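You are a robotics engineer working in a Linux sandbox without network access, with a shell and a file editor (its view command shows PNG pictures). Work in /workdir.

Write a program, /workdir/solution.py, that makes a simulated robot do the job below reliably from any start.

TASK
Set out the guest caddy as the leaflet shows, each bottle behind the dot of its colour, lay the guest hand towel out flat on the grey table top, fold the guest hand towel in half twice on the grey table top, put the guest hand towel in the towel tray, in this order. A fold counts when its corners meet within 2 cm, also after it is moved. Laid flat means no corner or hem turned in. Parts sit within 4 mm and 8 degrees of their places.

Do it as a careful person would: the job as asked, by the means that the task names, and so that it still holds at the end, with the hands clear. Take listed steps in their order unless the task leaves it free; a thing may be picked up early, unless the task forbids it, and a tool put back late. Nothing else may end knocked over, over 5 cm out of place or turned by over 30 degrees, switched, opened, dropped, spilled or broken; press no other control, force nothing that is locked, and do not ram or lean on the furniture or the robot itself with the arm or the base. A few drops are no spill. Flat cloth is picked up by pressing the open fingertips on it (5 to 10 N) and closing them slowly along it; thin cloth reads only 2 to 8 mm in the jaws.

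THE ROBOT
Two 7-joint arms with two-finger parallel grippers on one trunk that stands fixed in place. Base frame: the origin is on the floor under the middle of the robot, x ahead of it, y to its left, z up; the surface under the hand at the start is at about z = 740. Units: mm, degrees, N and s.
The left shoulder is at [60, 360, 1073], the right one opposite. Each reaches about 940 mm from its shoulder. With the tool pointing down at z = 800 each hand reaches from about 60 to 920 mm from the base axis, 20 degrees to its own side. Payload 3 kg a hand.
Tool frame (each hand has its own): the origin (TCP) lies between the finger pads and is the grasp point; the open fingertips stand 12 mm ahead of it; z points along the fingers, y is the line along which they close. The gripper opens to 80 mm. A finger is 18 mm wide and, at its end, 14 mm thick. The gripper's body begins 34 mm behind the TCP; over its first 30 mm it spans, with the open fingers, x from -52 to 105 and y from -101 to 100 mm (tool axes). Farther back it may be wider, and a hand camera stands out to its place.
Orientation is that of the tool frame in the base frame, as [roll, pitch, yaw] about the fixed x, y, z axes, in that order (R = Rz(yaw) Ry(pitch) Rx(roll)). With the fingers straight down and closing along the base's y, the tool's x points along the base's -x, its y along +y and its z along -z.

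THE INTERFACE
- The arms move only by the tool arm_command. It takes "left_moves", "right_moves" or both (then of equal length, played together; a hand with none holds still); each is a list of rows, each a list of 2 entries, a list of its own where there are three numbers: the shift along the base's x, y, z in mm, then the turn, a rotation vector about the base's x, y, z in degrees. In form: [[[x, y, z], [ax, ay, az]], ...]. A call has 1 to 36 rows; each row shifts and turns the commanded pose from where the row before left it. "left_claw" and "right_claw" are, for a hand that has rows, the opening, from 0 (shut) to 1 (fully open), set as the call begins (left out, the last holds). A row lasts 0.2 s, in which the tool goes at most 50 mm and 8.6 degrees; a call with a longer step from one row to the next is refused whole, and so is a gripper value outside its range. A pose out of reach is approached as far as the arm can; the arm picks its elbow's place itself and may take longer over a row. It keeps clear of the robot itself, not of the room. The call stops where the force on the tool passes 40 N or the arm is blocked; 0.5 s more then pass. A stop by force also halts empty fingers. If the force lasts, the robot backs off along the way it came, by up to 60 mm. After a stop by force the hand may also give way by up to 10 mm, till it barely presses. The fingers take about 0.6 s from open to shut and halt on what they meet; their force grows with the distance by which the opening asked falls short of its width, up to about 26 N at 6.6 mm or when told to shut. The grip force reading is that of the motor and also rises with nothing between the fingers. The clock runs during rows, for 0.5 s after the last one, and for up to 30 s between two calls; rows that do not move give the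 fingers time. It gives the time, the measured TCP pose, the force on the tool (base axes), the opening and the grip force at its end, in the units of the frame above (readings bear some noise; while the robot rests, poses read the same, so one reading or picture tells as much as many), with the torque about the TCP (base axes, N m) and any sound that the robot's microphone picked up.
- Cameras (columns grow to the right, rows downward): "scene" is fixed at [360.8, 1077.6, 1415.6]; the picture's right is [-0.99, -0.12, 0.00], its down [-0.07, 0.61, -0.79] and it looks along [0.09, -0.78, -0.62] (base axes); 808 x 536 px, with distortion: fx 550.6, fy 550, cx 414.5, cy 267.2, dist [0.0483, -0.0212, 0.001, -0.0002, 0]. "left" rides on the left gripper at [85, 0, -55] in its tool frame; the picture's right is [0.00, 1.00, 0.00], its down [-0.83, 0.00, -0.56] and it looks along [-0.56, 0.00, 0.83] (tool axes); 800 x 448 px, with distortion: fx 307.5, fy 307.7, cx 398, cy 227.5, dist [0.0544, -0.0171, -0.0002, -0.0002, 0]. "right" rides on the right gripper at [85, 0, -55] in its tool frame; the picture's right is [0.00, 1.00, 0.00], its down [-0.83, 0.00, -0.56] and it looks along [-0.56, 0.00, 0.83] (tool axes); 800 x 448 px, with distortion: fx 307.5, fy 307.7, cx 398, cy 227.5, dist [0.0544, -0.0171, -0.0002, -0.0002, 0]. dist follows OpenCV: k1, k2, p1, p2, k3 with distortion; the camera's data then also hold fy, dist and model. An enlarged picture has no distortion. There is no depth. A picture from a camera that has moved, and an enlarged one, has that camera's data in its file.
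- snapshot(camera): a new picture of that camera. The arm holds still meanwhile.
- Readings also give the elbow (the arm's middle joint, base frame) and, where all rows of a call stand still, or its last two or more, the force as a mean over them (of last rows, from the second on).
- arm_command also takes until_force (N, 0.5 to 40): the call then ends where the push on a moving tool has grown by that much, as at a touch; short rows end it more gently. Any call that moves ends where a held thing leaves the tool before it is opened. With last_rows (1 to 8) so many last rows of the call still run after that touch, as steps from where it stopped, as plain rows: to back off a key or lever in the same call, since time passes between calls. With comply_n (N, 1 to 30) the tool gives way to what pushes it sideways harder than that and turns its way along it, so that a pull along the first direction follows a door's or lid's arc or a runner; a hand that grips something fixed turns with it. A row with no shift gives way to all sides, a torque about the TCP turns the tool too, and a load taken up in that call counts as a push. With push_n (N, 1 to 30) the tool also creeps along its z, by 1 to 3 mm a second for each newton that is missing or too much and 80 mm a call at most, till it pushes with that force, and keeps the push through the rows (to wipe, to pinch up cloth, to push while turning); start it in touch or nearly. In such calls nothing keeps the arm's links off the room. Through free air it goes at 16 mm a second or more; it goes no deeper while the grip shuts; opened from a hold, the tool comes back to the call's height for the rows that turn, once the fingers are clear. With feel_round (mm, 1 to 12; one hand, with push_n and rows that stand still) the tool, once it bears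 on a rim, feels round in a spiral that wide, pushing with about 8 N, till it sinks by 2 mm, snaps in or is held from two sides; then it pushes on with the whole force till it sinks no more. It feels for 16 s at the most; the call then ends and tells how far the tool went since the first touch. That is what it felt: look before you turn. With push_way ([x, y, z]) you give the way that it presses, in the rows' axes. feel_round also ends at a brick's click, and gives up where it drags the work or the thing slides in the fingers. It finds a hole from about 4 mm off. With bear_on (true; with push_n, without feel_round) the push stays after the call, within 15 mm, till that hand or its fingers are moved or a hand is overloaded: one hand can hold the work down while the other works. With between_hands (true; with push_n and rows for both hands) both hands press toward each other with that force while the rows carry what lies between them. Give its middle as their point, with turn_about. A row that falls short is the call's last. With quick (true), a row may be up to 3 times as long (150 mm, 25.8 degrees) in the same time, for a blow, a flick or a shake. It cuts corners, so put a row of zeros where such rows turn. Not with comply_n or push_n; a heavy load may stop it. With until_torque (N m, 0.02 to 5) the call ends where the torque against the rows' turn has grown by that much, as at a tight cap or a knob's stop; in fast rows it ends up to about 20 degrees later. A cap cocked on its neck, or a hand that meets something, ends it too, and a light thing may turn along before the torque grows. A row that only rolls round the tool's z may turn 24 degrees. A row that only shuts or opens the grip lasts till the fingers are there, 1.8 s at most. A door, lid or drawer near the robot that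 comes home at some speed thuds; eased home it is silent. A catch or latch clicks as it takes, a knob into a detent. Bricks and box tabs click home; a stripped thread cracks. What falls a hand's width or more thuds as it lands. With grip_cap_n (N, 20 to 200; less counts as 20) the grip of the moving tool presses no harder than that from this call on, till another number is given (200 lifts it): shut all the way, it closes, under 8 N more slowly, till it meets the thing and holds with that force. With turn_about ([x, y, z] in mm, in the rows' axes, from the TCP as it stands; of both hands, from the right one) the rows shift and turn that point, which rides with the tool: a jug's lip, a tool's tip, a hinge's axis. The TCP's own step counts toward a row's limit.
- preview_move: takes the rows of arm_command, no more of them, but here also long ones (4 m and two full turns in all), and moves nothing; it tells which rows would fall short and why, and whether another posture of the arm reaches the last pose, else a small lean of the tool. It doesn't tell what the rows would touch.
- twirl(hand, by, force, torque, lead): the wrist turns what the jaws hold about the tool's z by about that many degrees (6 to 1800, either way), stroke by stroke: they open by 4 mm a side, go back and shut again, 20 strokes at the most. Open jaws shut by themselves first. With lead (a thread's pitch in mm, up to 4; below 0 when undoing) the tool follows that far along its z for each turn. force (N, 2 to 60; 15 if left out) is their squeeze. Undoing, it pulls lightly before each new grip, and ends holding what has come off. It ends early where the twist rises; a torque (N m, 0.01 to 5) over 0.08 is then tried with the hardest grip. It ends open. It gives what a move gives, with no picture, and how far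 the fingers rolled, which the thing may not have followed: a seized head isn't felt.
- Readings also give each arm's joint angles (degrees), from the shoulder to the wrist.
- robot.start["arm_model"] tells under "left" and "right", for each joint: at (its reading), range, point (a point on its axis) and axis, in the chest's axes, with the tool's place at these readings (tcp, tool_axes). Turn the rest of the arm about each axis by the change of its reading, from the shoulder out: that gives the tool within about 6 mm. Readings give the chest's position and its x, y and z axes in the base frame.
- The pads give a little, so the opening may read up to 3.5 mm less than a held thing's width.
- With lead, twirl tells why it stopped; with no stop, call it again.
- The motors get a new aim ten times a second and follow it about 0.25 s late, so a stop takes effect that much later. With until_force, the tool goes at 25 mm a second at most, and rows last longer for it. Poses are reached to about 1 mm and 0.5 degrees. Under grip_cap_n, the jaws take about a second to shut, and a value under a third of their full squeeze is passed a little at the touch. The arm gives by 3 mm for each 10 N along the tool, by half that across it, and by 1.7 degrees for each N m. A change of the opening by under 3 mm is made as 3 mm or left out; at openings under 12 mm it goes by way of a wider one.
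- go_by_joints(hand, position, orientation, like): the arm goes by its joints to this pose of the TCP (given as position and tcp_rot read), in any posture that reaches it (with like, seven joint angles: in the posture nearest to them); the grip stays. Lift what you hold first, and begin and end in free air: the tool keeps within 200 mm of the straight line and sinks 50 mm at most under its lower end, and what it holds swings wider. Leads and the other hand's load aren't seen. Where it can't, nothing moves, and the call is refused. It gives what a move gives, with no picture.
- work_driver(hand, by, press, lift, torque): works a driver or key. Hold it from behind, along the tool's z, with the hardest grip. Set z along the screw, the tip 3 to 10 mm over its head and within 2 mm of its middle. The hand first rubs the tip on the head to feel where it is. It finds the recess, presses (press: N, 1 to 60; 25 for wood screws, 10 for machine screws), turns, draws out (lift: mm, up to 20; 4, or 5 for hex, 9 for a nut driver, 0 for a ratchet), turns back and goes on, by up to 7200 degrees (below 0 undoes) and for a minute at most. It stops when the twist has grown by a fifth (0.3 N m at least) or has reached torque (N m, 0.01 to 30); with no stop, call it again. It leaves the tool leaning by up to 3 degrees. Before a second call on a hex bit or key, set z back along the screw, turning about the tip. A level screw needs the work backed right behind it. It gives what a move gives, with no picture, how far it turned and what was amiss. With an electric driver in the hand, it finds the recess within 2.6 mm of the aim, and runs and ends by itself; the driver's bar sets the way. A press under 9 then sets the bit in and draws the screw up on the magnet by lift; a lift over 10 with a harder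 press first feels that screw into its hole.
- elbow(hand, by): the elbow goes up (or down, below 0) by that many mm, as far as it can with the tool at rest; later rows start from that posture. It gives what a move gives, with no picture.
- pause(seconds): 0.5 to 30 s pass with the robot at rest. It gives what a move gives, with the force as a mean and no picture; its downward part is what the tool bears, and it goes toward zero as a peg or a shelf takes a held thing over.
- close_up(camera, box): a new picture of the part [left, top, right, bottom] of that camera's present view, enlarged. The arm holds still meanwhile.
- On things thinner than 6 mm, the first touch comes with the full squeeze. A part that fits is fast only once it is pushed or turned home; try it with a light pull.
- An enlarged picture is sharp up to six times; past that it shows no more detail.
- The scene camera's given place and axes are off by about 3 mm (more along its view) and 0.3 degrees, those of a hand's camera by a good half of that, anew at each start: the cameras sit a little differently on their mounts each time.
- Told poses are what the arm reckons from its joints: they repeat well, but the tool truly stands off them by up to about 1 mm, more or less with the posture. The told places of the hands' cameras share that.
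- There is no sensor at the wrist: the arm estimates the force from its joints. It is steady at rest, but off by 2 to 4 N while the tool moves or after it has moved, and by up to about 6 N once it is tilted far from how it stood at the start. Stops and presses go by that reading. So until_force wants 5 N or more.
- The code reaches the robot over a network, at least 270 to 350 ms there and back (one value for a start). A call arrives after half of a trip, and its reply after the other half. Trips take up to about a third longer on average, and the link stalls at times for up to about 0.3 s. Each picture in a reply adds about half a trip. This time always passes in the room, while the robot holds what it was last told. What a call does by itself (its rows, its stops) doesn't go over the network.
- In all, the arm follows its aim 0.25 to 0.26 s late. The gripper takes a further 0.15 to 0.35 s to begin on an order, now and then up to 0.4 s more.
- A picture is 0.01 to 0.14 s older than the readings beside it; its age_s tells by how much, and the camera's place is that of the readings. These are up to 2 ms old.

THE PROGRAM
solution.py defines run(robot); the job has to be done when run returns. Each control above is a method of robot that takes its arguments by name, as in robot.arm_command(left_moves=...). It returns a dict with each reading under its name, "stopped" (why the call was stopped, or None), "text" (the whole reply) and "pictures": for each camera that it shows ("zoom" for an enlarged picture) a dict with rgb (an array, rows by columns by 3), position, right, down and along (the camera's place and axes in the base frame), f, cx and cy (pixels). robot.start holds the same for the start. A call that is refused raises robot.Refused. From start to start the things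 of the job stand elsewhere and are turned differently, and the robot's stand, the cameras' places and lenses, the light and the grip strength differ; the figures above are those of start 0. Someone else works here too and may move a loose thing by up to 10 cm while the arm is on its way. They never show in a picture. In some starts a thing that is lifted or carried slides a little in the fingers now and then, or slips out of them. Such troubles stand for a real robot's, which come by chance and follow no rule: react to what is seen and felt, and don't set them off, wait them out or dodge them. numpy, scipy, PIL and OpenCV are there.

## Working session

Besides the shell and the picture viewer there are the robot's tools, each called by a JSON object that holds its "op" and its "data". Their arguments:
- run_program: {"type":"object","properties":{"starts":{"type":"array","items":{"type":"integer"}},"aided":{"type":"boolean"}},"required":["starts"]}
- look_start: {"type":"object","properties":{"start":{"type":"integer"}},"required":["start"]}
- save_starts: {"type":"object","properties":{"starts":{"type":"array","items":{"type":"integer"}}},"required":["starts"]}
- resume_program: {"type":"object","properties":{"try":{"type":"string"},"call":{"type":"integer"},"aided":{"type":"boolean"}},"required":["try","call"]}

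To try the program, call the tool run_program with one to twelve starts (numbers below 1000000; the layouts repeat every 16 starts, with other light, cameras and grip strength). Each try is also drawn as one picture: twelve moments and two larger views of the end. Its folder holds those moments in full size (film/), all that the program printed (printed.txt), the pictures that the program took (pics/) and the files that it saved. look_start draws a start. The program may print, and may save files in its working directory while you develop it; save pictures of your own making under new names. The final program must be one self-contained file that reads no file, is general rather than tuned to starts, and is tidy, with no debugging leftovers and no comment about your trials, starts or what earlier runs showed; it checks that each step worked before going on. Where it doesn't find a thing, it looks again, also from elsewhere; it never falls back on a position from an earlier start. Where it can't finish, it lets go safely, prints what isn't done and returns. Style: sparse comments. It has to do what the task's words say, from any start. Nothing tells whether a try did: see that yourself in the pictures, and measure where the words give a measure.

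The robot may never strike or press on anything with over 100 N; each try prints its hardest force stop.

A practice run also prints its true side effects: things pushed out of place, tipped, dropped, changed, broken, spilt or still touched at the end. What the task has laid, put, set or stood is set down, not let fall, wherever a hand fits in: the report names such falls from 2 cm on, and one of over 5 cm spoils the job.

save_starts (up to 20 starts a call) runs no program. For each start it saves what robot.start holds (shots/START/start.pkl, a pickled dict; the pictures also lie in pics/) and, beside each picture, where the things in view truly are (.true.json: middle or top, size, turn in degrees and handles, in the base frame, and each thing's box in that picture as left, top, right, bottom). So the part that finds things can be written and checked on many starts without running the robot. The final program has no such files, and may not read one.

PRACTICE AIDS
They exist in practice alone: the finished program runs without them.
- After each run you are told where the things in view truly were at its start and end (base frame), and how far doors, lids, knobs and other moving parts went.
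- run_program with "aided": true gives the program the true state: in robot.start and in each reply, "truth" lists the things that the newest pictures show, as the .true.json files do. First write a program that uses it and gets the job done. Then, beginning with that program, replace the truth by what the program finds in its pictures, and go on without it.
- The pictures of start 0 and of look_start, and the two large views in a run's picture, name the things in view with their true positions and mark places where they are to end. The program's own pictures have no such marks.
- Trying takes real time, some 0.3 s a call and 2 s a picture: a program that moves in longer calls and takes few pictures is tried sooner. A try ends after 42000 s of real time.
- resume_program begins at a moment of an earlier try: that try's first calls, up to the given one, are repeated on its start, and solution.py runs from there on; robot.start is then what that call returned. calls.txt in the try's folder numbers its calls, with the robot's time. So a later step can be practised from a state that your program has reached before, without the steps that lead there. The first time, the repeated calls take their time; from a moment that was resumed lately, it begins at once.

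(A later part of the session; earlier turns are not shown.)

```bash
cd /workdir; ls; ls src dev; wc -l src/*.py dev/*.py; cat src/a_base.py
```

```text
dev
pics
runs
shots
solution.py
src
start0
dev:
a.png
b.png
c1.py
c2.py
cam.py
data.py
dbg.py
e1.py
e2.py
e3.py
e4.py
e5.py
e6.py
e7.py
e8.py
e9.py
layouts.py
lib0.py
lib1.py
lib2.py
mont.py
sig.py
t1.py
t2.py
t3.py
t4.py
t5.py
tw.py
vz.py

src:
a_base.py
b_sight.py
c_things.py
   270 src/a_base.py
   294 src/b_sight.py
   125 src/c_things.py
    97 dev/c1.py
    18 dev/c2.py
    16 dev/cam.py
    13 dev/data.py
    28 dev/dbg.py
    22 dev/e1.py
    19 dev/e2.py
    38 dev/e3.py
    59 dev/e4.py
    54 dev/e5.py
    88 dev/e6.py
    33 dev/e7.py
    51 dev/e8.py
    58 dev/e9.py
    30 dev/layouts.py
    50 dev/lib0.py
    89 dev/lib1.py
   101 dev/lib2.py
    10 dev/mont.py
     4 dev/sig.py
    24 dev/t1.py
    57 dev/t2.py
    36 dev/t3.py
    22 dev/t4.py
    36 dev/t5.py
    75 dev/tw.py
    17 dev/vz.py
  1834 total
"""Sets out the guest caddy, then lays out, folds and puts away the guest hand towel.

A pose is [x, y, z, yaw, lean x, lean y]: the tool points down, is turned by yaw (at 0 its camera
is on the robot's side), and its fingers then lean toward (lean x, lean y) by that many degrees.
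"""
import math

import cv2
import numpy as np
from scipy.optimize import least_squares
from scipy.spatial.transform import Rotation

TABLE = 740.0
HANDS = ("left", "right")
SIDE = {"left": 1, "right": -1}
OTHER = {"left": "right", "right": "left"}
SHOULDER = {"left": np.array([60.0, 360, 1073]), "right": np.array([60.0, -360, 1073])}
CAMERA_AT = np.array([85.0, 0, -55])
FINGERTIP = 12.0
DOWNWARD = np.diag([-1.0, 1, -1])
STILL = [[0, 0, 0], [0, 0, 0]]
norm = np.linalg.norm


class GiveUp(Exception):
    """A step can't be finished."""


# ---------------------------------------------------------------- geometry

def vec(*parts):
    return np.hstack(parts).astype(float)


def unit(v):
    return v / np.maximum(norm(v, axis=-1, keepdims=True), 1e-9)


def heading(v):
    return math.degrees(math.atan2(v[1], v[0]))


def way(angle):
    angle = np.radians(angle)
    return np.stack([np.cos(angle), np.sin(angle)], -1)


def left_of(v):
    return np.stack([-v[..., 1], v[..., 0]], -1)


def wrap(angle, middle=0.0, span=360.0):
    return (angle - middle + span / 2) % span - span / 2 + middle


def turn(x=0.0, y=0.0, z=0.0):
    return cv2.Rodrigues(np.radians(vec(x, y, z)))[0]


def rigid(rotation, origin):
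    frame = np.eye(4)
    frame[:3, :3], frame[:3, 3] = rotation, origin
    return frame


def upright(xy, z=TABLE, yaw=0.0):
    return rigid(turn(z=yaw), vec(xy[:2], z))


def carry(frame, points):
    return np.asarray(points) @ frame[:3, :3].T + frame[:3, 3]


def at_height(xy, z):
    xy = np.asarray(xy, float)
    return np.concatenate([xy, np.full(xy.shape[:-1] + (1,), float(z))], -1)


def axes(pose):
    return turn(pose[5], -pose[4]) @ turn(z=pose[3]) @ DOWNWARD


def frame_of(pose):
    return rigid(axes(pose), pose[:3])


def azimuth(hand, xy):
    return heading(xy[:2] - SHOULDER[hand][:2])


def easy_yaw(hand, xy, yaw, span=360.0):
    """The equivalent yaw nearest to the middle of the last joint's range."""
    return wrap(yaw, azimuth(hand, xy) - 45 * SIDE[hand], span)


def pose_of(hand, frame):
    z = frame[:3, 2]
    lean = unit(z[:2]) * math.degrees(math.atan2(norm(z[:2]), -z[2]))
    yaw = heading((turn(lean[1], -lean[0]).T @ frame[:3, :3] @ DOWNWARD)[:, 0])
    return vec(frame[:3, 3], easy_yaw(hand, frame[:3, 3], yaw), lean)


def moved(pose, xy=(0, 0), z=0.0):
    return pose + vec(xy, z, 0, 0, 0)


def tips_at(xy, z, yaw=0.0, lean=(0, 0)):
    pose = vec(xy, z, yaw, lean)
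    pose[:3] -= FINGERTIP * axes(pose)[:, 2]
    return pose


def stretch(hand, pose):
    """Distance from the shoulder to the wrist."""
    z = axes(pose)[:, 2]
    d = SHOULDER[hand] - (pose[:3] - 207 * z)
    along = d @ z
    return math.hypot(along, math.sqrt(max(d @ d - along ** 2, 0)) - 88)


def strain(hand, pose):
    """0 for an easy pose, more toward the arm's limits, infinite beyond them."""
    length = stretch(hand, pose)
    twist = abs(pose[3] - azimuth(hand, pose) + 45 * SIDE[hand])
    if not 222 < length < 686 or twist > 155:
        return math.inf
    return 0.5 * max(0, 270 - length, length - 640) + 0.3 * max(0, twist - 110)


# ---------------------------------------------------------------- obstacles

class Block:
    """An upright prism on the table: a rectangle, grown by a radius."""

    def __init__(self, middle, top, half=(0, 0), yaw=0.0, radius=0.0):
        self.middle, self.top, self.half, self.radius = vec(middle[:2]), top, vec(half), radius
        self.axes = turn(z=yaw)[:2, :2]

    def beside(self, xy):
        q = np.abs((xy - self.middle) @ self.axes) - self.half
        return norm(np.maximum(q, 0), axis=-1) + np.minimum(q.max(-1), 0) - self.radius

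    def distance(self, points):
        side, above = self.beside(points[:, :2]), points[:, 2] - self.top
        outside = np.hypot(np.maximum(side, 0), np.maximum(above, 0))
        return (outside + np.minimum(np.maximum(side, above), 0)).min()


def lattice(*spans, step=14.0):
    lines = [np.linspace(a, b, math.ceil(abs(b - a) / step) + 1) for a, b in spans]
    return np.stack(np.meshgrid(*lines, indexing="ij"), -1).reshape(-1, len(spans))


PALM = np.vstack([
    lattice((-20, 20), (-101, 101), (-34, -34)),
    lattice((-24, 24), (-101, 101), (-60, -60), step=24),
    lattice((-32, 32), (-101, 101), (-95, -95), step=32),
    lattice((-52, -28), (-35, 35), (-85, -45), step=24),
    lattice((45, 106), (-21, 21), (-80, -40), step=21),
    *[at_height(r * way(np.arange(0, 360, 30)), z) for r, z in ((50, -105), (55, -150), (62, -200), (62, -250))],
])


def fingers(gap):
    one = np.vstack([lattice((-9, 9), (gap / 2, gap / 2 + thick), (z, z), step=9)
                     for z, thick in ((12, 14), (-5, 15), (-18, 21), (-30, 26))])
    return np.vstack([one, one * (1, -1, 1)])


def crowding(pose, gap, blocks, gripped=(), room=12.0):
    """0 where the hand has room, more as it nears things, infinite where it would touch."""
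    frame = frame_of(pose)
    palm, tips = carry(frame, PALM), carry(frame, fingers(gap))
    if palm[:, 2].min() < TABLE + 4 or tips[:, 2].min() < TABLE + 0.5:
        return math.inf
    whole = np.vstack([palm, tips])
    gaps = np.array([b.distance(whole) for b in blocks] + [b.distance(palm) + 6 for b in gripped] + [room])
    return math.inf if gaps.min() < 0.5 else float(np.sum(np.maximum(room - gaps, 0) ** 2) * 40 / room ** 2)


# ---------------------------------------------------------------- arms

class Arms:
    def __init__(self, robot):
        self.robot, self.now = robot, robot.start

    def frame(self, hand):
        rotation = Rotation.from_euler("xyz", self.now[hand + "_tcp_rot"], degrees=True)
        return rigid(rotation.as_matrix(), self.now[hand + "_position"])

    def pose(self, hand):
        return pose_of(hand, self.frame(hand))

    def gap(self, hand):
        return self.now[hand + "_finger_gap"]

    def rows(self, paths, step, swing):
        """Rows that take each hand through its list of poses, all hands in time."""
        paths = {hand: [self.pose(hand), *path] for hand, path in paths.items()}
        rows = {hand: [] for hand in paths}
        for legs in zip(*[zip(path, path[1:]) for path in paths.values()]):
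            count = max(math.ceil(max(norm((b - a)[:3]) / step, (abs(b[3] - a[3]) + norm((b - a)[4:])) / swing, 1))
                        for a, b in legs)
            for hand, (a, b) in zip(paths, legs):
                poses = np.linspace(a, b, count + 1)
                for p, q in zip(poses, poses[1:]):
                    spin = Rotation.from_matrix(axes(q) @ axes(p).T).as_rotvec(degrees=True)
                    rows[hand].append([(q - p)[:3].tolist(), spin.tolist()])
        return rows

    def command(self, rows, gap=None, **options):
        for hand, moves in rows.items():
            options[hand + "_moves"] = moves
            if gap is not None:
                options[hand + "_claw"] = min(gap, 80) / 80
        self.now = self.robot.arm_command(**options)
        return not self.now["stopped"]

    def hold(self, hands, rows=1, gap=None, **options):
        return self.command({hand: [STILL] * rows for hand in hands}, gap, **options)

    def follow(self, paths, step=48.0, gap=None, **options):
        """True if the hands went all the way."""
        rows = self.rows(paths, step, 8.4)
        for i in range(0, max(map(len, rows.values())), 36):
            if not self.command({hand: moves[i:i + 36] for hand, moves in rows.items()}, gap, **options):
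                return False
        if self.lag(paths) > 2.5 and not options:
            self.hold(paths)
        return self.lag(paths) < 8

    def lag(self, paths):
        return max(norm((self.pose(hand) - path[-1])[:3]) for hand, path in paths.items())

    def move(self, hand, *poses, **options):
        return self.follow({hand: poses}, **options)

    def settle(self, hand, pose):
        for _ in range(3):
            error = self.pose(hand) - pose
            if norm(error[:3]) < 0.4 and norm(error[3:]) < 0.4:
                break
            self.move(hand, pose, pose)

    def route(self, hand, start, goal, height):
        """Up, round the shoulder at no less than that height, and down."""
        first, last = start.copy(), goal.copy()
        first[2], last[2] = max(start[2], height), max(goal[2], height)
        shoulder = SHOULDER[hand][:2]
        path = []
        for share in np.linspace(0, 1, math.ceil(norm((last - first)[:2]) / 140) + 1)[1:]:
            pose = first + share * (last - first)
            radius = np.interp(share, (0, 1), [norm(p[:2] - shoulder) for p in (first, last)])
            angle = np.interp(share, (0, 1), [azimuth(hand, p) for p in (first, last)])
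            pose[:2] = shoulder + radius * way(angle)
            path.append(pose)
        return [first] * bool(first[2] > start[2] + 1) + path + [goal] * bool(last[2] > goal[2] or not path)

    def travel(self, hand, goal, height=890.0, **options):
        return self.move(hand, *self.route(hand, self.pose(hand), goal, height), **options)

    def can_follow(self, paths):
        rows = self.rows(paths, 400, 60)
        try:
            reply = self.robot.preview_move(**{hand + "_moves": moves for hand, moves in rows.items()})
        except self.robot.Refused:
            return False
        return "every row is in reach" in reply["text"]
```

```bash
cd /workdir; cat src/b_sight.py
```

```text
# ---------------------------------------------------------------- pictures

# Hue, its tolerance and least saturation, in the plane (log R/G, log B/G) with the table at 0.
COLOURS = {"pink": (15, 20, 0.22), "purple": (62, 22, 0.22), "teal": (180, 20, 0.2), "green": (-137, 20, 0.25),
           "yellow": (-86, 11, 0.6), "wood": (-62, 12, 0.35), "cream": (-62, 24, 0.09)}
OPPONENT = np.float32([[0.33, 0.34, 0.33], [1, -1, 0], [0, 0.8, -0.8]])
EDGE_HALF = 0.03


class View:
    """A picture, balanced so that the table is grey with brightness 1, and its camera."""

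    def __init__(self, picture, tint=np.float32(1), shift=(0, 0, 0)):
        self.camera = rigid(np.column_stack([picture[k] for k in ("right", "down", "along")]), picture["position"])
        self.camera[:3, 3] = carry(self.camera, shift)
        self.focal, self.centre = vec(picture["f"], picture.get("fy", picture["f"])), vec(picture["cx"], picture["cy"])
        self.dist = vec(picture.get("dist", np.zeros(5)))
        rgb = (picture["rgb"].astype(np.float32) + 3) / tint
        soft = cv2.GaussianBlur(rgb, (0, 0), 1.0)
        red, blue = np.log(soft[..., 0] / soft[..., 1]), np.log(soft[..., 2] / soft[..., 1])
        self.hue, self.saturation = np.degrees(np.arctan2(blue, red)), np.hypot(red, blue)
        plain = soft[:290, :, 1][self.saturation[:290] < 0.05]
        level = np.median(plain) if plain.size > 2000 else 170.0
        self.bright = soft[..., 1] / level
        self.image = cv2.GaussianBlur(rgb / level, (0, 0), 0.7) @ OPPONENT.T
        self.open = np.ones(self.hue.shape, np.uint8)
        self.open[:2] = self.open[-2:] = self.open[:, :2] = self.open[:, -2:] = 0
        self.masks, self.slopes = {}, None

    @property
    def eye(self):
        return self.camera[:3, 3]

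    def pixels(self, points):
        local = (points - self.eye) @ self.camera[:3, :3]
        flat = local[..., :2] / np.maximum(local[..., 2:], 1)
        r2 = np.minimum((flat ** 2).sum(-1, keepdims=True), 3)
        bent = flat * (1 + r2 * (self.dist[0] + r2 * self.dist[1]) + 2 * flat @ self.dist[[3, 2], None])
        return (bent + r2 * self.dist[[3, 2]]) * self.focal + self.centre

    def onto(self, pixels, z):
        """Where the rays through these pixels meet the height z."""
        lens = np.array([[self.focal[0], 0, self.centre[0]], [0, self.focal[1], self.centre[1]], [0, 0, 1]])
        flat = cv2.undistortPoints(np.asarray(pixels, float).reshape(-1, 1, 2), lens, self.dist)
        rays = at_height(flat.reshape(-1, 2), 1) @ self.camera[:3, :3].T
        return self.eye[:2] + rays[:, :2] * (z - self.eye[2]) / np.minimum(rays[:, 2:], -0.02)

    def index(self, pixels):
        rows, columns = self.open.shape
        return (np.clip(pixels[..., 1] + 0.5, 0, rows - 1).astype(int),
                np.clip(pixels[..., 0] + 0.5, 0, columns - 1).astype(int))

    def hide(self, points):
        """Takes what lies behind this convex body out of the view."""
        points = points[(points - self.eye) @ self.camera[:3, 2] > 15]
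        if len(points) > 2:
            cv2.fillConvexPoly(self.open, cv2.convexHull(np.int32(self.pixels(points).clip(-4000, 4000))), 0)

    def mask(self, colour):
        if colour not in self.masks:
            if colour == "table":
                found = (self.saturation < 0.07) & (self.bright > 0.45) & (self.bright < 1.3)
            elif colour == "white":
                found = (self.saturation < 0.2) & (self.bright > 1.13)
            elif colour == "ridge":
                size = int(9 * self.focal[0] / max(self.eye[2] - 825, 100)) | 1
                kernel = cv2.getStructuringElement(cv2.MORPH_ELLIPSE, (size + 2, size + 2))
                found = (cv2.morphologyEx(self.bright, cv2.MORPH_TOPHAT, kernel) > 0.04) & (self.saturation < 0.2)
            else:
                hue, tolerance, least = COLOURS[colour]
                found = (np.abs(wrap(self.hue - hue)) < tolerance) & (self.saturation > least)
                if colour == "cream":
                    found &= (self.saturation < 0.3) & (self.bright > 0.95)
            self.masks[colour] = found
        return self.masks[colour]

    def edginess(self, pixels, normals):
        """From 0 to 1, how strong an edge lies across each normal."""
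        if self.slopes is None:
            dx, dy = (cv2.Sobel(self.image, cv2.CV_32F, i, 1 - i, scale=1 / 8) for i in (1, 0))
            xx, xy, yy = (cv2.blur((a * b).sum(-1), (3, 3)) for a, b in ((dx, dx), (dx, dy), (dy, dy)))
            self.slopes = np.dstack([xx + yy, xx - yy, 2 * xy])
        where = self.index(pixels)
        total, even, odd = np.moveaxis(self.slopes[where], -1, 0)
        agree = (even * (normals[:, 0] ** 2 - normals[:, 1] ** 2) + odd * 2 * normals.prod(1)) / (total + 1e-9)
        strength = np.sqrt(total)
        return np.where(self.open[where], strength / (strength + EDGE_HALF) * np.maximum(agree, 0) ** 2, 0.15)

    def edge_near(self, pixels, normals, span):
        """Offset along each normal of the best edge within the span, and its strength."""
        steps = np.arange(-span - 1.5, span + 1.6, 0.5)
        grid = (pixels[:, None] + steps[:, None] * normals[:, None]).astype(np.float32)
        along = left_of(normals)[:, None].astype(np.float32)
        profile = sum(cv2.remap(self.image, grid + k * along, None, cv2.INTER_LINEAR, borderMode=cv2.BORDER_REPLICATE)
                      for k in (-1, 0, 1)) / 3
        slope, steps = norm(profile[:, 4:] - profile[:, :-4], axis=2) / 2, steps[2:-2]
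        before, here, after = slope[:, :-2], slope[:, 1:-1], slope[:, 2:]
        merit = here * ((here >= before) & (here >= after)) * (1 - 0.5 * (steps[1:-1] / span) ** 2)
        pick = np.arange(len(pixels)), merit.argmax(1)
        fine = (after - before)[pick] / np.maximum((2 * here - before - after)[pick], 1e-6) / 4
        return steps[1:-1][pick[1]] + fine.clip(-0.25, 0.25), merit[pick] / (merit[pick] + EDGE_HALF)


# ---------------------------------------------------------------- fitting shapes to pictures

def ring(radius, z, half=(0, 0), middle=(0, 0), count=32):
    """A closed level loop: a circle, or a rectangle with corners of that radius."""
    spokes = way((np.arange(count + 1) + 0.5) * 360 / count)
    return at_height(vec(middle) + np.sign(spokes) * half + radius * spokes, z)


def spaced(view, frame, line, spacing=4.0):
    """Evenly spaced points of a line of the shape, with their pixels and normals in the picture."""
    line = np.vstack([np.linspace(a, b, 2 + int(norm(b - a) // 20))[:-1] for a, b in zip(line, line[1:])] + [line[-1:]])
    run = vec(0, np.cumsum(norm(np.diff(view.pixels(carry(frame, line)).clip(-100, 900), axis=0), axis=1)))
    count = int(np.clip(run[-1] / spacing, 2, 120))
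    at = (np.arange(count) + 0.5) * run[-1] / count
    points, back, forth = (np.column_stack([np.interp(at + d, run, c) for c in line.T]) for d in (0, -0.7, 0.7))
    pixels, back, forth = (view.pixels(carry(frame, p)) for p in (points, back, forth))
    return points, pixels, left_of(unit(forth - back))


class Shape:
    """How a thing looks: convex bodies give its outline, lines on its top are always seen, bands round
    its z axis from their side. Probes are (colour, points that have it, points that don't)."""

    def __init__(self, bodies=(), lines=(), bands=(), probes=()):
        self.bodies, self.lines, self.bands, self.probes = bodies, lines, bands, probes

    def edges(self, view, frame):
        eye = carry(np.linalg.inv(frame), view.eye)
        found = [spaced(view, frame, line) for line in self.lines]
        for band in self.bands:
            points, pixels, normals = spaced(view, frame, band)
            facing = (unit(points[:, :2]) * unit(eye - points)[:, :2]).sum(1) > 0.12
            found.append((points[facing], pixels[facing], normals[facing]))
        shadows = [np.float32(view.pixels(carry(frame, body))) for body in self.bodies]
        hulls = [cv2.convexHull(shadow, returnPoints=False).ravel() for shadow in shadows]
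        for i, (body, hull) in enumerate(zip(self.bodies, hulls)):
            points, pixels, normals = spaced(view, frame, body[np.append(hull, hull[0])])
            others = [shadows[k][hulls[k]] for k in range(len(hulls)) if k != i]
            outer = np.array([all(cv2.pointPolygonTest(o, tuple(p), True) < -0.1 for o in others) for p in pixels])
            found.append((points[outer], pixels[outer], normals[outer]))
        points, pixels, normals = map(np.vstack, zip(*found))
        seen = view.open[view.index(pixels)] > 0
        return carry(frame, points[seen]), pixels[seen], normals[seen], seen.mean()

    def likeness(self, view, rotation, origins):
        """From 0 to 1, how well the colours agree for the shape at each origin."""
        total = 0
        for colour, inside, outside in self.probes:
            hits = [view.index(view.pixels(origins[:, None] + p @ rotation.T)) for p in (inside, outside) if len(p)]
            shares = [(view.mask(colour)[h] & (view.open[h] > 0)).mean(1) for h in hits]
            total = total + shares[0] - sum(shares[1:])
        return total / len(self.probes)

    def matches(self, view, frame):
        return float(self.likeness(view, frame[:3, :3], frame[None, :3, 3])[0])


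def slide(direction, span):
    return vec(direction, 0, 0, 0), span


def pivot(axis, span):
    return vec(0, 0, 0, axis), span


def on_table(span, angle=0.0):
    return [slide((1, 0, 0), span), slide((0, 1, 0), span)] + [pivot((0, 0, 1), angle)] * bool(angle)


def fit(shape, frame, views, freedoms, about=None):
    """Moves the frame within its freedoms till the shape's edges lie on those of the pictures.
    Gives the frame and a score from 0 to 1."""
    twists, spans = np.array([f[0] for f in freedoms]), vec([f[1] for f in freedoms])
    about = frame[:3, 3].copy() if about is None else about

    def motion(amounts):
        twist = amounts @ twists
        rotation = turn(*twist[3:])
        return rigid(rotation, about + twist[:3] - rotation @ about)

    score, total = 0.0, np.zeros(len(spans))
    for coarse, span in ((1, 0), (4, 0), (0, 3.0), (0, 2.0), (0, 1.5), (0, 1.5)):
        nudges = [motion(total + 0.1 * e) @ np.linalg.inv(motion(total)) for e in np.eye(len(spans))]
        sights = []
        for view in views:
            points, pixels, normals, _ = shape.edges(view, motion(total) @ frame)
            if len(points) >= 10:
                drift = np.stack([view.pixels(carry(nudge, points)) - pixels for nudge in nudges]) * 10
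                sights.append((view, pixels, normals, drift))
        if not sights:
            return frame, 0.0
        across = np.vstack([(drift * normals).sum(-1).T for _, _, normals, drift in sights])
        if coarse:
            counts = np.maximum(spans / coarse * np.sqrt((across ** 2).mean(0)) / 1.1, 0.6)
            counts = (counts * min(1, (6000 / np.prod(2 * counts + 1)) ** (1 / len(spans)))).round()
            steps = [np.arange(-n, n + 1) * s / coarse / max(n, 1) for n, s in zip(counts, spans)]
            grid = np.stack(np.meshgrid(*steps), -1).reshape(-1, len(spans))
            some = slice(None, None, len(across) // 150 + 1)
            merit = np.hstack([view.edginess(pixels[some] + np.tensordot(grid, drift[:, some], 1), normals[some])
                               for view, pixels, normals, drift in sights]).mean(1)
            total += grid[np.argmax(merit - 0.01 * ((grid / spans) ** 2).sum(1))]
            continue
        offset, strength = np.hstack([view.edge_near(pixels, normals, span) for view, pixels, normals, _ in sights])
        change = np.zeros(len(spans))
        for _ in range(4):
            weight = strength / (1 + ((offset - across @ change) / (0.3 * span)) ** 2)
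            stiffness = across.T @ (across * weight[:, None]) + np.diag(1 / spans ** 2)
            change = np.linalg.solve(stiffness, across.T @ (offset * weight) - total / spans ** 2)
        total += change
        score = np.mean(strength * (np.abs(offset - across @ change) < 1.0))
    return motion(total) @ frame, float(score)


def search(shape, view, spots, z, rotations, freedoms, least=0.3, tries=3):
    """Looks for a shape at these spots of the table; gives (edge score, colour score, frame), best first."""
    origins, guesses = at_height(spots, z), []
    colour, inside, _ = shape.probes[0]
    for rotation in rotations:
        seeds = view.index(view.pixels(origins[:, None] + inside[::len(inside) // 5] @ rotation.T))
        near = origins[(view.mask(colour)[seeds] & (view.open[seeds] > 0)).sum(1) > 1]
        if len(near):
            likeness = shape.likeness(view, rotation, near)
            guesses += [(likeness[i], near[i], rotation) for i in np.argsort(-likeness)[:150] if likeness[i] > least]
    found, tried = [], []
    for _, origin, rotation in sorted(guesses, key=lambda guess: -guess[0]):
        if len(tried) < tries and all(norm(origin - other) > 14 for other in tried):
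            tried.append(origin)
            frame, score = fit(shape, rigid(rotation, origin), [view], freedoms)
            found.append((score, shape.matches(view, frame), frame))
    return sorted(found, key=lambda f: -f[0] - 0.5 * f[1])


def box(x, y, z):
    return lattice(x, y, z, step=1000)


def sides(*corners):
    return [np.array(pair, float) for pair in zip(corners, corners[1:])]


PADS = Shape(lines=[np.array(line) * (1, side, 1) for side in (1, -1) for line in (
    [(9, 41.5, 9.55), (9, 48, 9.55)], [(9, 49.6, 8), (9, 49.6, -4)], [(7, 48.7, -5.35), (-7, 48.7, -5.35)],
    [(-9, 48, -5.2), (-9, 41.5, -5.2)], [(-9, 40.35, -4), (-9, 40.35, 0)])])
PADS_BIAS = vec(-0.15, -0.6, 0.5)


def table_tint(picture):
    """The colour that the grey table has in this camera."""
    pixels = lattice((8, 790), (8, 296), step=5).astype(int)
    x = View(picture).onto(pixels, TABLE)[:, 0]
    pixels = pixels[np.abs(x - 510) <= max(110, np.percentile(np.abs(x - 510), 15))]
    rgb = cv2.blur(picture["rgb"], (5, 5))[pixels[:, 1], pixels[:, 0]] + 3.0
    chroma, mode = np.log(rgb[:, ::2] / rgb[:, 1:2]), np.zeros(2)
    for width in (0.16, 0.1, 0.06, 0.04, 0.03, 0.03):
        away = norm(chroma - mode, axis=1)
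        mode = np.median(chroma[away <= max(width, np.percentile(away, 3))], 0)
    return np.float32(np.exp([mode[0], 0, mode[1]]))


def looking(target, distance, yaw, slant):
    """A pose from which the hand's camera sees the target, well clear of the fingers."""
    pose = vec(0, 0, 0, yaw, (slant - 24) * way(yaw))
    pose[:3] = target - axes(pose) @ (CAMERA_AT + distance * turn(y=-24)[:, 2])
    return pose


class Eyes:
    """The hand cameras; the place of each is set right by the sight of its own finger pads."""

    def __init__(self, arms):
        self.arms, self.tint, self.shift, self.first = arms, {}, {}, {}
        for hand in HANDS:
            picture, tool = arms.robot.start["pictures"][hand], arms.frame(hand)
            self.tint[hand] = table_tint(picture)
            view = View(picture, self.tint[hand])
            seen, score = fit(PADS, tool, [view], [slide(*f) for f in zip(view.camera[:3, :3].T, (7, 7, 12))])
            self.shift[hand] = ((tool - seen)[:3, 3] @ view.camera[:3, :3] + PADS_BIAS) * (score > 0.45)
            self.first[hand] = self.view(hand, picture)

    def view(self, hand, picture):
        view = View(picture, self.tint[hand], self.shift[hand])
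        for each in HANDS:
            for finger in np.split(fingers(self.arms.gap(each)), 2):
                view.hide(carry(self.arms.frame(each), finger))
        view.hide(carry(self.arms.frame(OTHER[hand]), PALM))
        return view

    def look(self, hand):
        return self.view(hand, self.arms.robot.snapshot(camera=hand)["pictures"][hand])
```

```bash
cd /workdir; cat src/c_things.py; cat dev/dbg.py
```

```text
# ---------------------------------------------------------------- the things

# In the caddy's frame, x leads away from the robot and z starts at the table.
CADDY_FLOOR, CADDY_PLATE = 8.0, 34.4
DOTS = [vec(8.7, y, CADDY_PLATE) for y in (10, 54, 98)]
BOTTLE_HOLE_X = 36.5
BEAKER_HOLE, BRUSH_HOLE, DISH_SEAT = vec(30.4, -46), vec(36.6, -102), vec(-36.6, 66)
NOTHING = np.zeros((0, 3))


def level(x, y, z, step):
    return lattice(x, y, (z, z), step=step)


CADDY = Shape(
    lines=sides(*[(x, y, CADDY_PLATE) for x, y in ((-3.2, -124.7), (-3.2, 124.7), (66.7, 124.7), (66.7, -124.7),
                                                   (-3.2, -124.7))])
    + sides((-30, -124.7, 8), (-67, -124.7, 8), (-67, 124.7, 8), (-30, 124.7, 8))
    + [ring(15.9, CADDY_PLATE, middle=(BOTTLE_HOLE_X, dot[1])) for dot in DOTS]
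    + [ring(5.4, CADDY_PLATE, middle=dot[:2]) for dot in DOTS]
    + [ring(26.9, CADDY_PLATE, middle=BEAKER_HOLE), ring(7, CADDY_PLATE, middle=BRUSH_HOLE)],
    probes=[("wood", np.vstack([level((2, 62), (-120, 120), 34, 30), level((-62, -40), (-120, 120), 8, 30)]),
             np.vstack([level((-76, -76), (-120, 120), 0, 30), level((74, 74), (-120, 120), 34, 30),
                        level((-60, 60), (-136, -136), 20, 20), level((-60, 60), (136, 136), 20, 20)]))])

# The leaflet's frame lies at the middle of its front edge; its face leans back.
LEAFLET_LEAN = 0.545
LEAFLET = Shape(
    lines=sides((145, -210, 265), (0, -210, 1), (0, 210, 1), (145, 210, 265)),
    probes=[("white", np.array([(z * LEAFLET_LEAN, y, z) for z, y in lattice((6, 110), (-203, 203), step=26)]),
             np.vstack([level((-12, -12), (-200, 200), 0, 25),
                        [(z * LEAFLET_LEAN, y, z) for z in range(0, 50, 6) for y in (-222, 222)]]))])

TABLE_EDGE = Shape(lines=sides((0, -220, 0), (0, 220, 0)),
                   probes=[("table", level((8, 30), (-220, 220), 0, 22), level((-30, -8), (-220, 220), 0, 22))])

TRAY = Shape(bodies=[np.vstack([ring(14, z, (131, 96)) for z in (0, 35)])],
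             probes=[("wood", np.vstack([level((-120, 120), (-84, 84), 10, 45), ring(10, 30, (128, 93), count=16)]),
                      np.array([(x, y, 17) for x, y in lattice((-168, 168), (-133, 133), step=34)
                                if abs(x) > 160 or abs(y) > 125]))])


def bottle_shape(colour):
    top = np.vstack([ring(8.5, 92, count=10), ring(3, 92, count=4), ring(8, 70, count=6)])
    return Shape([np.vstack([ring(13.5, 0), ring(15.05, 2), ring(15.05, 66.5), ring(11.5, 75)]),
                  np.vstack([ring(11.5, 75), ring(11.5, 90.3), ring(10.7, 91.3)])],
                 bands=[ring(15.05, 19), ring(15.05, 64)], probes=[(colour, top, ring(27, 84, count=12))])


BEAKER = Shape([np.vstack([ring(25.2, 0), ring(26.2, 83.7)])], lines=[ring(23.05, 83.7)], bands=[ring(26.2, 83.7)],
               probes=[("ridge", ring(24.6, 84, count=24), ring(17, 84, count=12))])
BRUSH = Shape([np.vstack([ring(3.5, 0, count=12), ring(5.75, 3, count=12), ring(5.75, 104, count=12),
                          ring(3.3, 137, count=12)]),
               box((-5.3, 5.3), (-1.7, 1.7), (137, 168)), box((-4, 4), (2, 13.7), (142.3, 166))],
              lines=sides((-4, 13.7, 142.3), (4, 13.7, 142.3), (4, 13.7, 166), (-4, 13.7, 166), (-4, 13.7, 142.3)),
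              probes=[("purple", lattice((0, 0), (0, 0), (4, 130), step=8),
                       np.array([(x, 0, z) for z in range(10, 170, 25) for x in (-14, 14)] + [(0, 0, -10), (0, 12, 154)]))])
DISH = Shape([np.vstack([ring(9.5, 13, (16, 32.8)), ring(9.5, 0, (14.6, 32.6))])], lines=[ring(4, 14.4, (17.2, 34.3))],
             probes=[("teal", level((-20, 20), (-36, 36), 12, 12), ring(6, 8, (30, 47), count=8))])
SOAP = Shape([np.vstack([ring(0.3 + 6.5 * math.cos(a), 11 + side * (4.5 + 6.5 * math.sin(a)), (11.3, 26.2))
                         for a in (0, 0.5, 1, 1.57) for side in (1, -1)])],
             probes=[("cream", level((-12, 12), (-27, 27), 22, 9),
                      np.array([(x, y, 12) for x, y in lattice((-30, 30), (-45, 45), step=15)
                                if abs(x) > 29 or abs(y) > 44]))])


def lying(yaw):
    """A thing's z axis along the table toward yaw, with its y axis up."""
    return turn(z=yaw + 90) @ turn(x=90)


def from_above(tips, pitch):
    """A grip with the lowest edge of the fingertips at this point of the thing."""
    rotation = turn(y=pitch) @ DOWNWARD
    return rigid(rotation, vec(tips) + (0, 0, 9 * abs(rotation[2, 0])) - FINGERTIP * rotation[:, 2])


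class Part:
    """A loose part. Grips are (cost, the tool's frame in the part's); turns about z leave it looking the same.
    Rests are the (height, rotations) in which it may be found. It goes to seat, over a rim that much higher."""

    def __init__(self, name, shape, size, width, spread, grips, turns, rests, seat=None, rim=26.0):
        self.name, self.shape, self.width, self.spread, self.seat, self.rim = name, shape, width, spread, seat, rim
        self.half, self.radius, self.height = vec(size[:2]), size[2], size[3]
        self.grips, self.turns, self.rests = grips, turns, rests
        self.frame, self.home = None, False

    def middle(self):
        return carry(self.frame, (0, 0, self.height / 2))

    def block(self, frame):
        if frame[2, 2] > 0.7:
            return Block(frame[:3, 3], frame[2, 3] + self.height, self.half, heading(frame[:, 0]), self.radius)
        return Block(carry(frame, (0, 0, self.height / 2)), frame[2, 3] + self.radius,
                     (self.height / 2 - self.radius, 0), heading(frame[:, 2]), self.radius)

    def freedoms(self, rotation, span):
        if rotation[2, 2] > 0.7:
            return on_table(span, 0 if len(self.turns) > 2 else 9)
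        return on_table(span, 5)


def round_part(name, shape, radius, height, grip_height, seat=None):
    grips = [(0.4 * abs(pitch), rigid(turn(y=pitch) @ DOWNWARD, (0, 0, grip_height + abs(pitch) / 5)))
             for pitch in (0, -12, 12, -24, 24, -36, 36, -48, 48, -66, 66)]
    rests = [(TABLE, [np.eye(3)]), (TABLE + radius, [lying(a) for a in range(0, 360, 10)])]
    return Part(name, shape, (0, 0, radius, height), 2 * radius, 2 * radius + 22, grips, range(0, 360, 15), rests, seat)


def make_parts():
    """In the leaflet's order."""
    flat = [(TABLE, [turn(z=a) for a in range(0, 180, 12)])]
    pitches = (0, -10, 10, -20, 20, -30, 30)
    by_head = [(0.5 * abs(tilt - 15) + abs(roll), rigid(turn(z=roll) @ turn(x=tilt - 90) @ turn(z=90) @ DOWNWARD, (0, y, 151)))
               for tilt in (5, 10, 15, 20, 25) for roll in (0, -90, 90) for y in (1, 9)]
    brush_rests = [(z, [lying(a) for a in range(0, 360, 5)]) for z in (757, TABLE + 5.7)]
    return [round_part(colour + " bottle", bottle_shape(colour), 15, 92, 64) for colour in ("green", "yellow", "pink")] + [
        round_part("beaker", BEAKER, 26, 85, 70, vec(BEAKER_HOLE, CADDY_FLOOR)),
        Part("toothbrush", BRUSH, (0, 0, 6, 168), 10.5, 30, by_head, [0], brush_rests, vec(BRUSH_HOLE, CADDY_FLOOR)),
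        Part("soap dish", DISH, (19, 36, 6, 16), 3.6, 20, [(0.8 * abs(p), from_above((0, 40.1, 7), p)) for p in pitches],
             [0, 180], flat, vec(DISH_SEAT, CADDY_FLOOR), 5),
        Part("soap", SOAP, (14, 29, 4, 22), 66, 80, [(0.8 * abs(p), from_above((0, 0, 13.5), p)) for p in pitches],
             [0, 180], flat, vec(DISH_SEAT, CADDY_FLOOR + 4), 12)]


import time
np.set_printoptions(suppress=True,precision=1,linewidth=200)
def log(*a):
    with open('log.txt','a') as f: f.write(' '.join(map(str,a))+'\n')
class Spy:
    def __init__(s,r): s._r=r; s.start=r.start; s.Refused=r.Refused; s.truth={}; s.n=0; s.t=0; s.note(r.start)
    def note(s,r):
        for t in r.get('truth') or []:
            if 'centre' in t or t['name']=='grey table top': s.truth[t['name']]=t
        s.seen=[t['name'] for t in r.get('truth') or []]
    def __getattr__(s,n):
        f=getattr(s._r,n)
        def g(**k):
            try: r=f(**k)
            except s.Refused as e:
                log('  REFUSED',n,e); raise
            s.n+=1; s.t=r.get('t',s.t)
            if 'pictures' in r and r['pictures']:
                s.note(r)
                if r.get('truth'):
                    import json; json.dump(r['truth'],open(f'truth_{s.n:03d}.json','w'))
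            if n=='preview_move':
                if 'every row is' not in r['text']: log('  PREVIEW',s.n,r['text'][:260])
            elif r.get('stopped'): log('  STOP',s.n,s.t,r['stopped'][:160])
            for a in r:
                if 'out of reach' in a: log('  SHORT',s.n,s.t,a,r[a])
            return r
        return g
```

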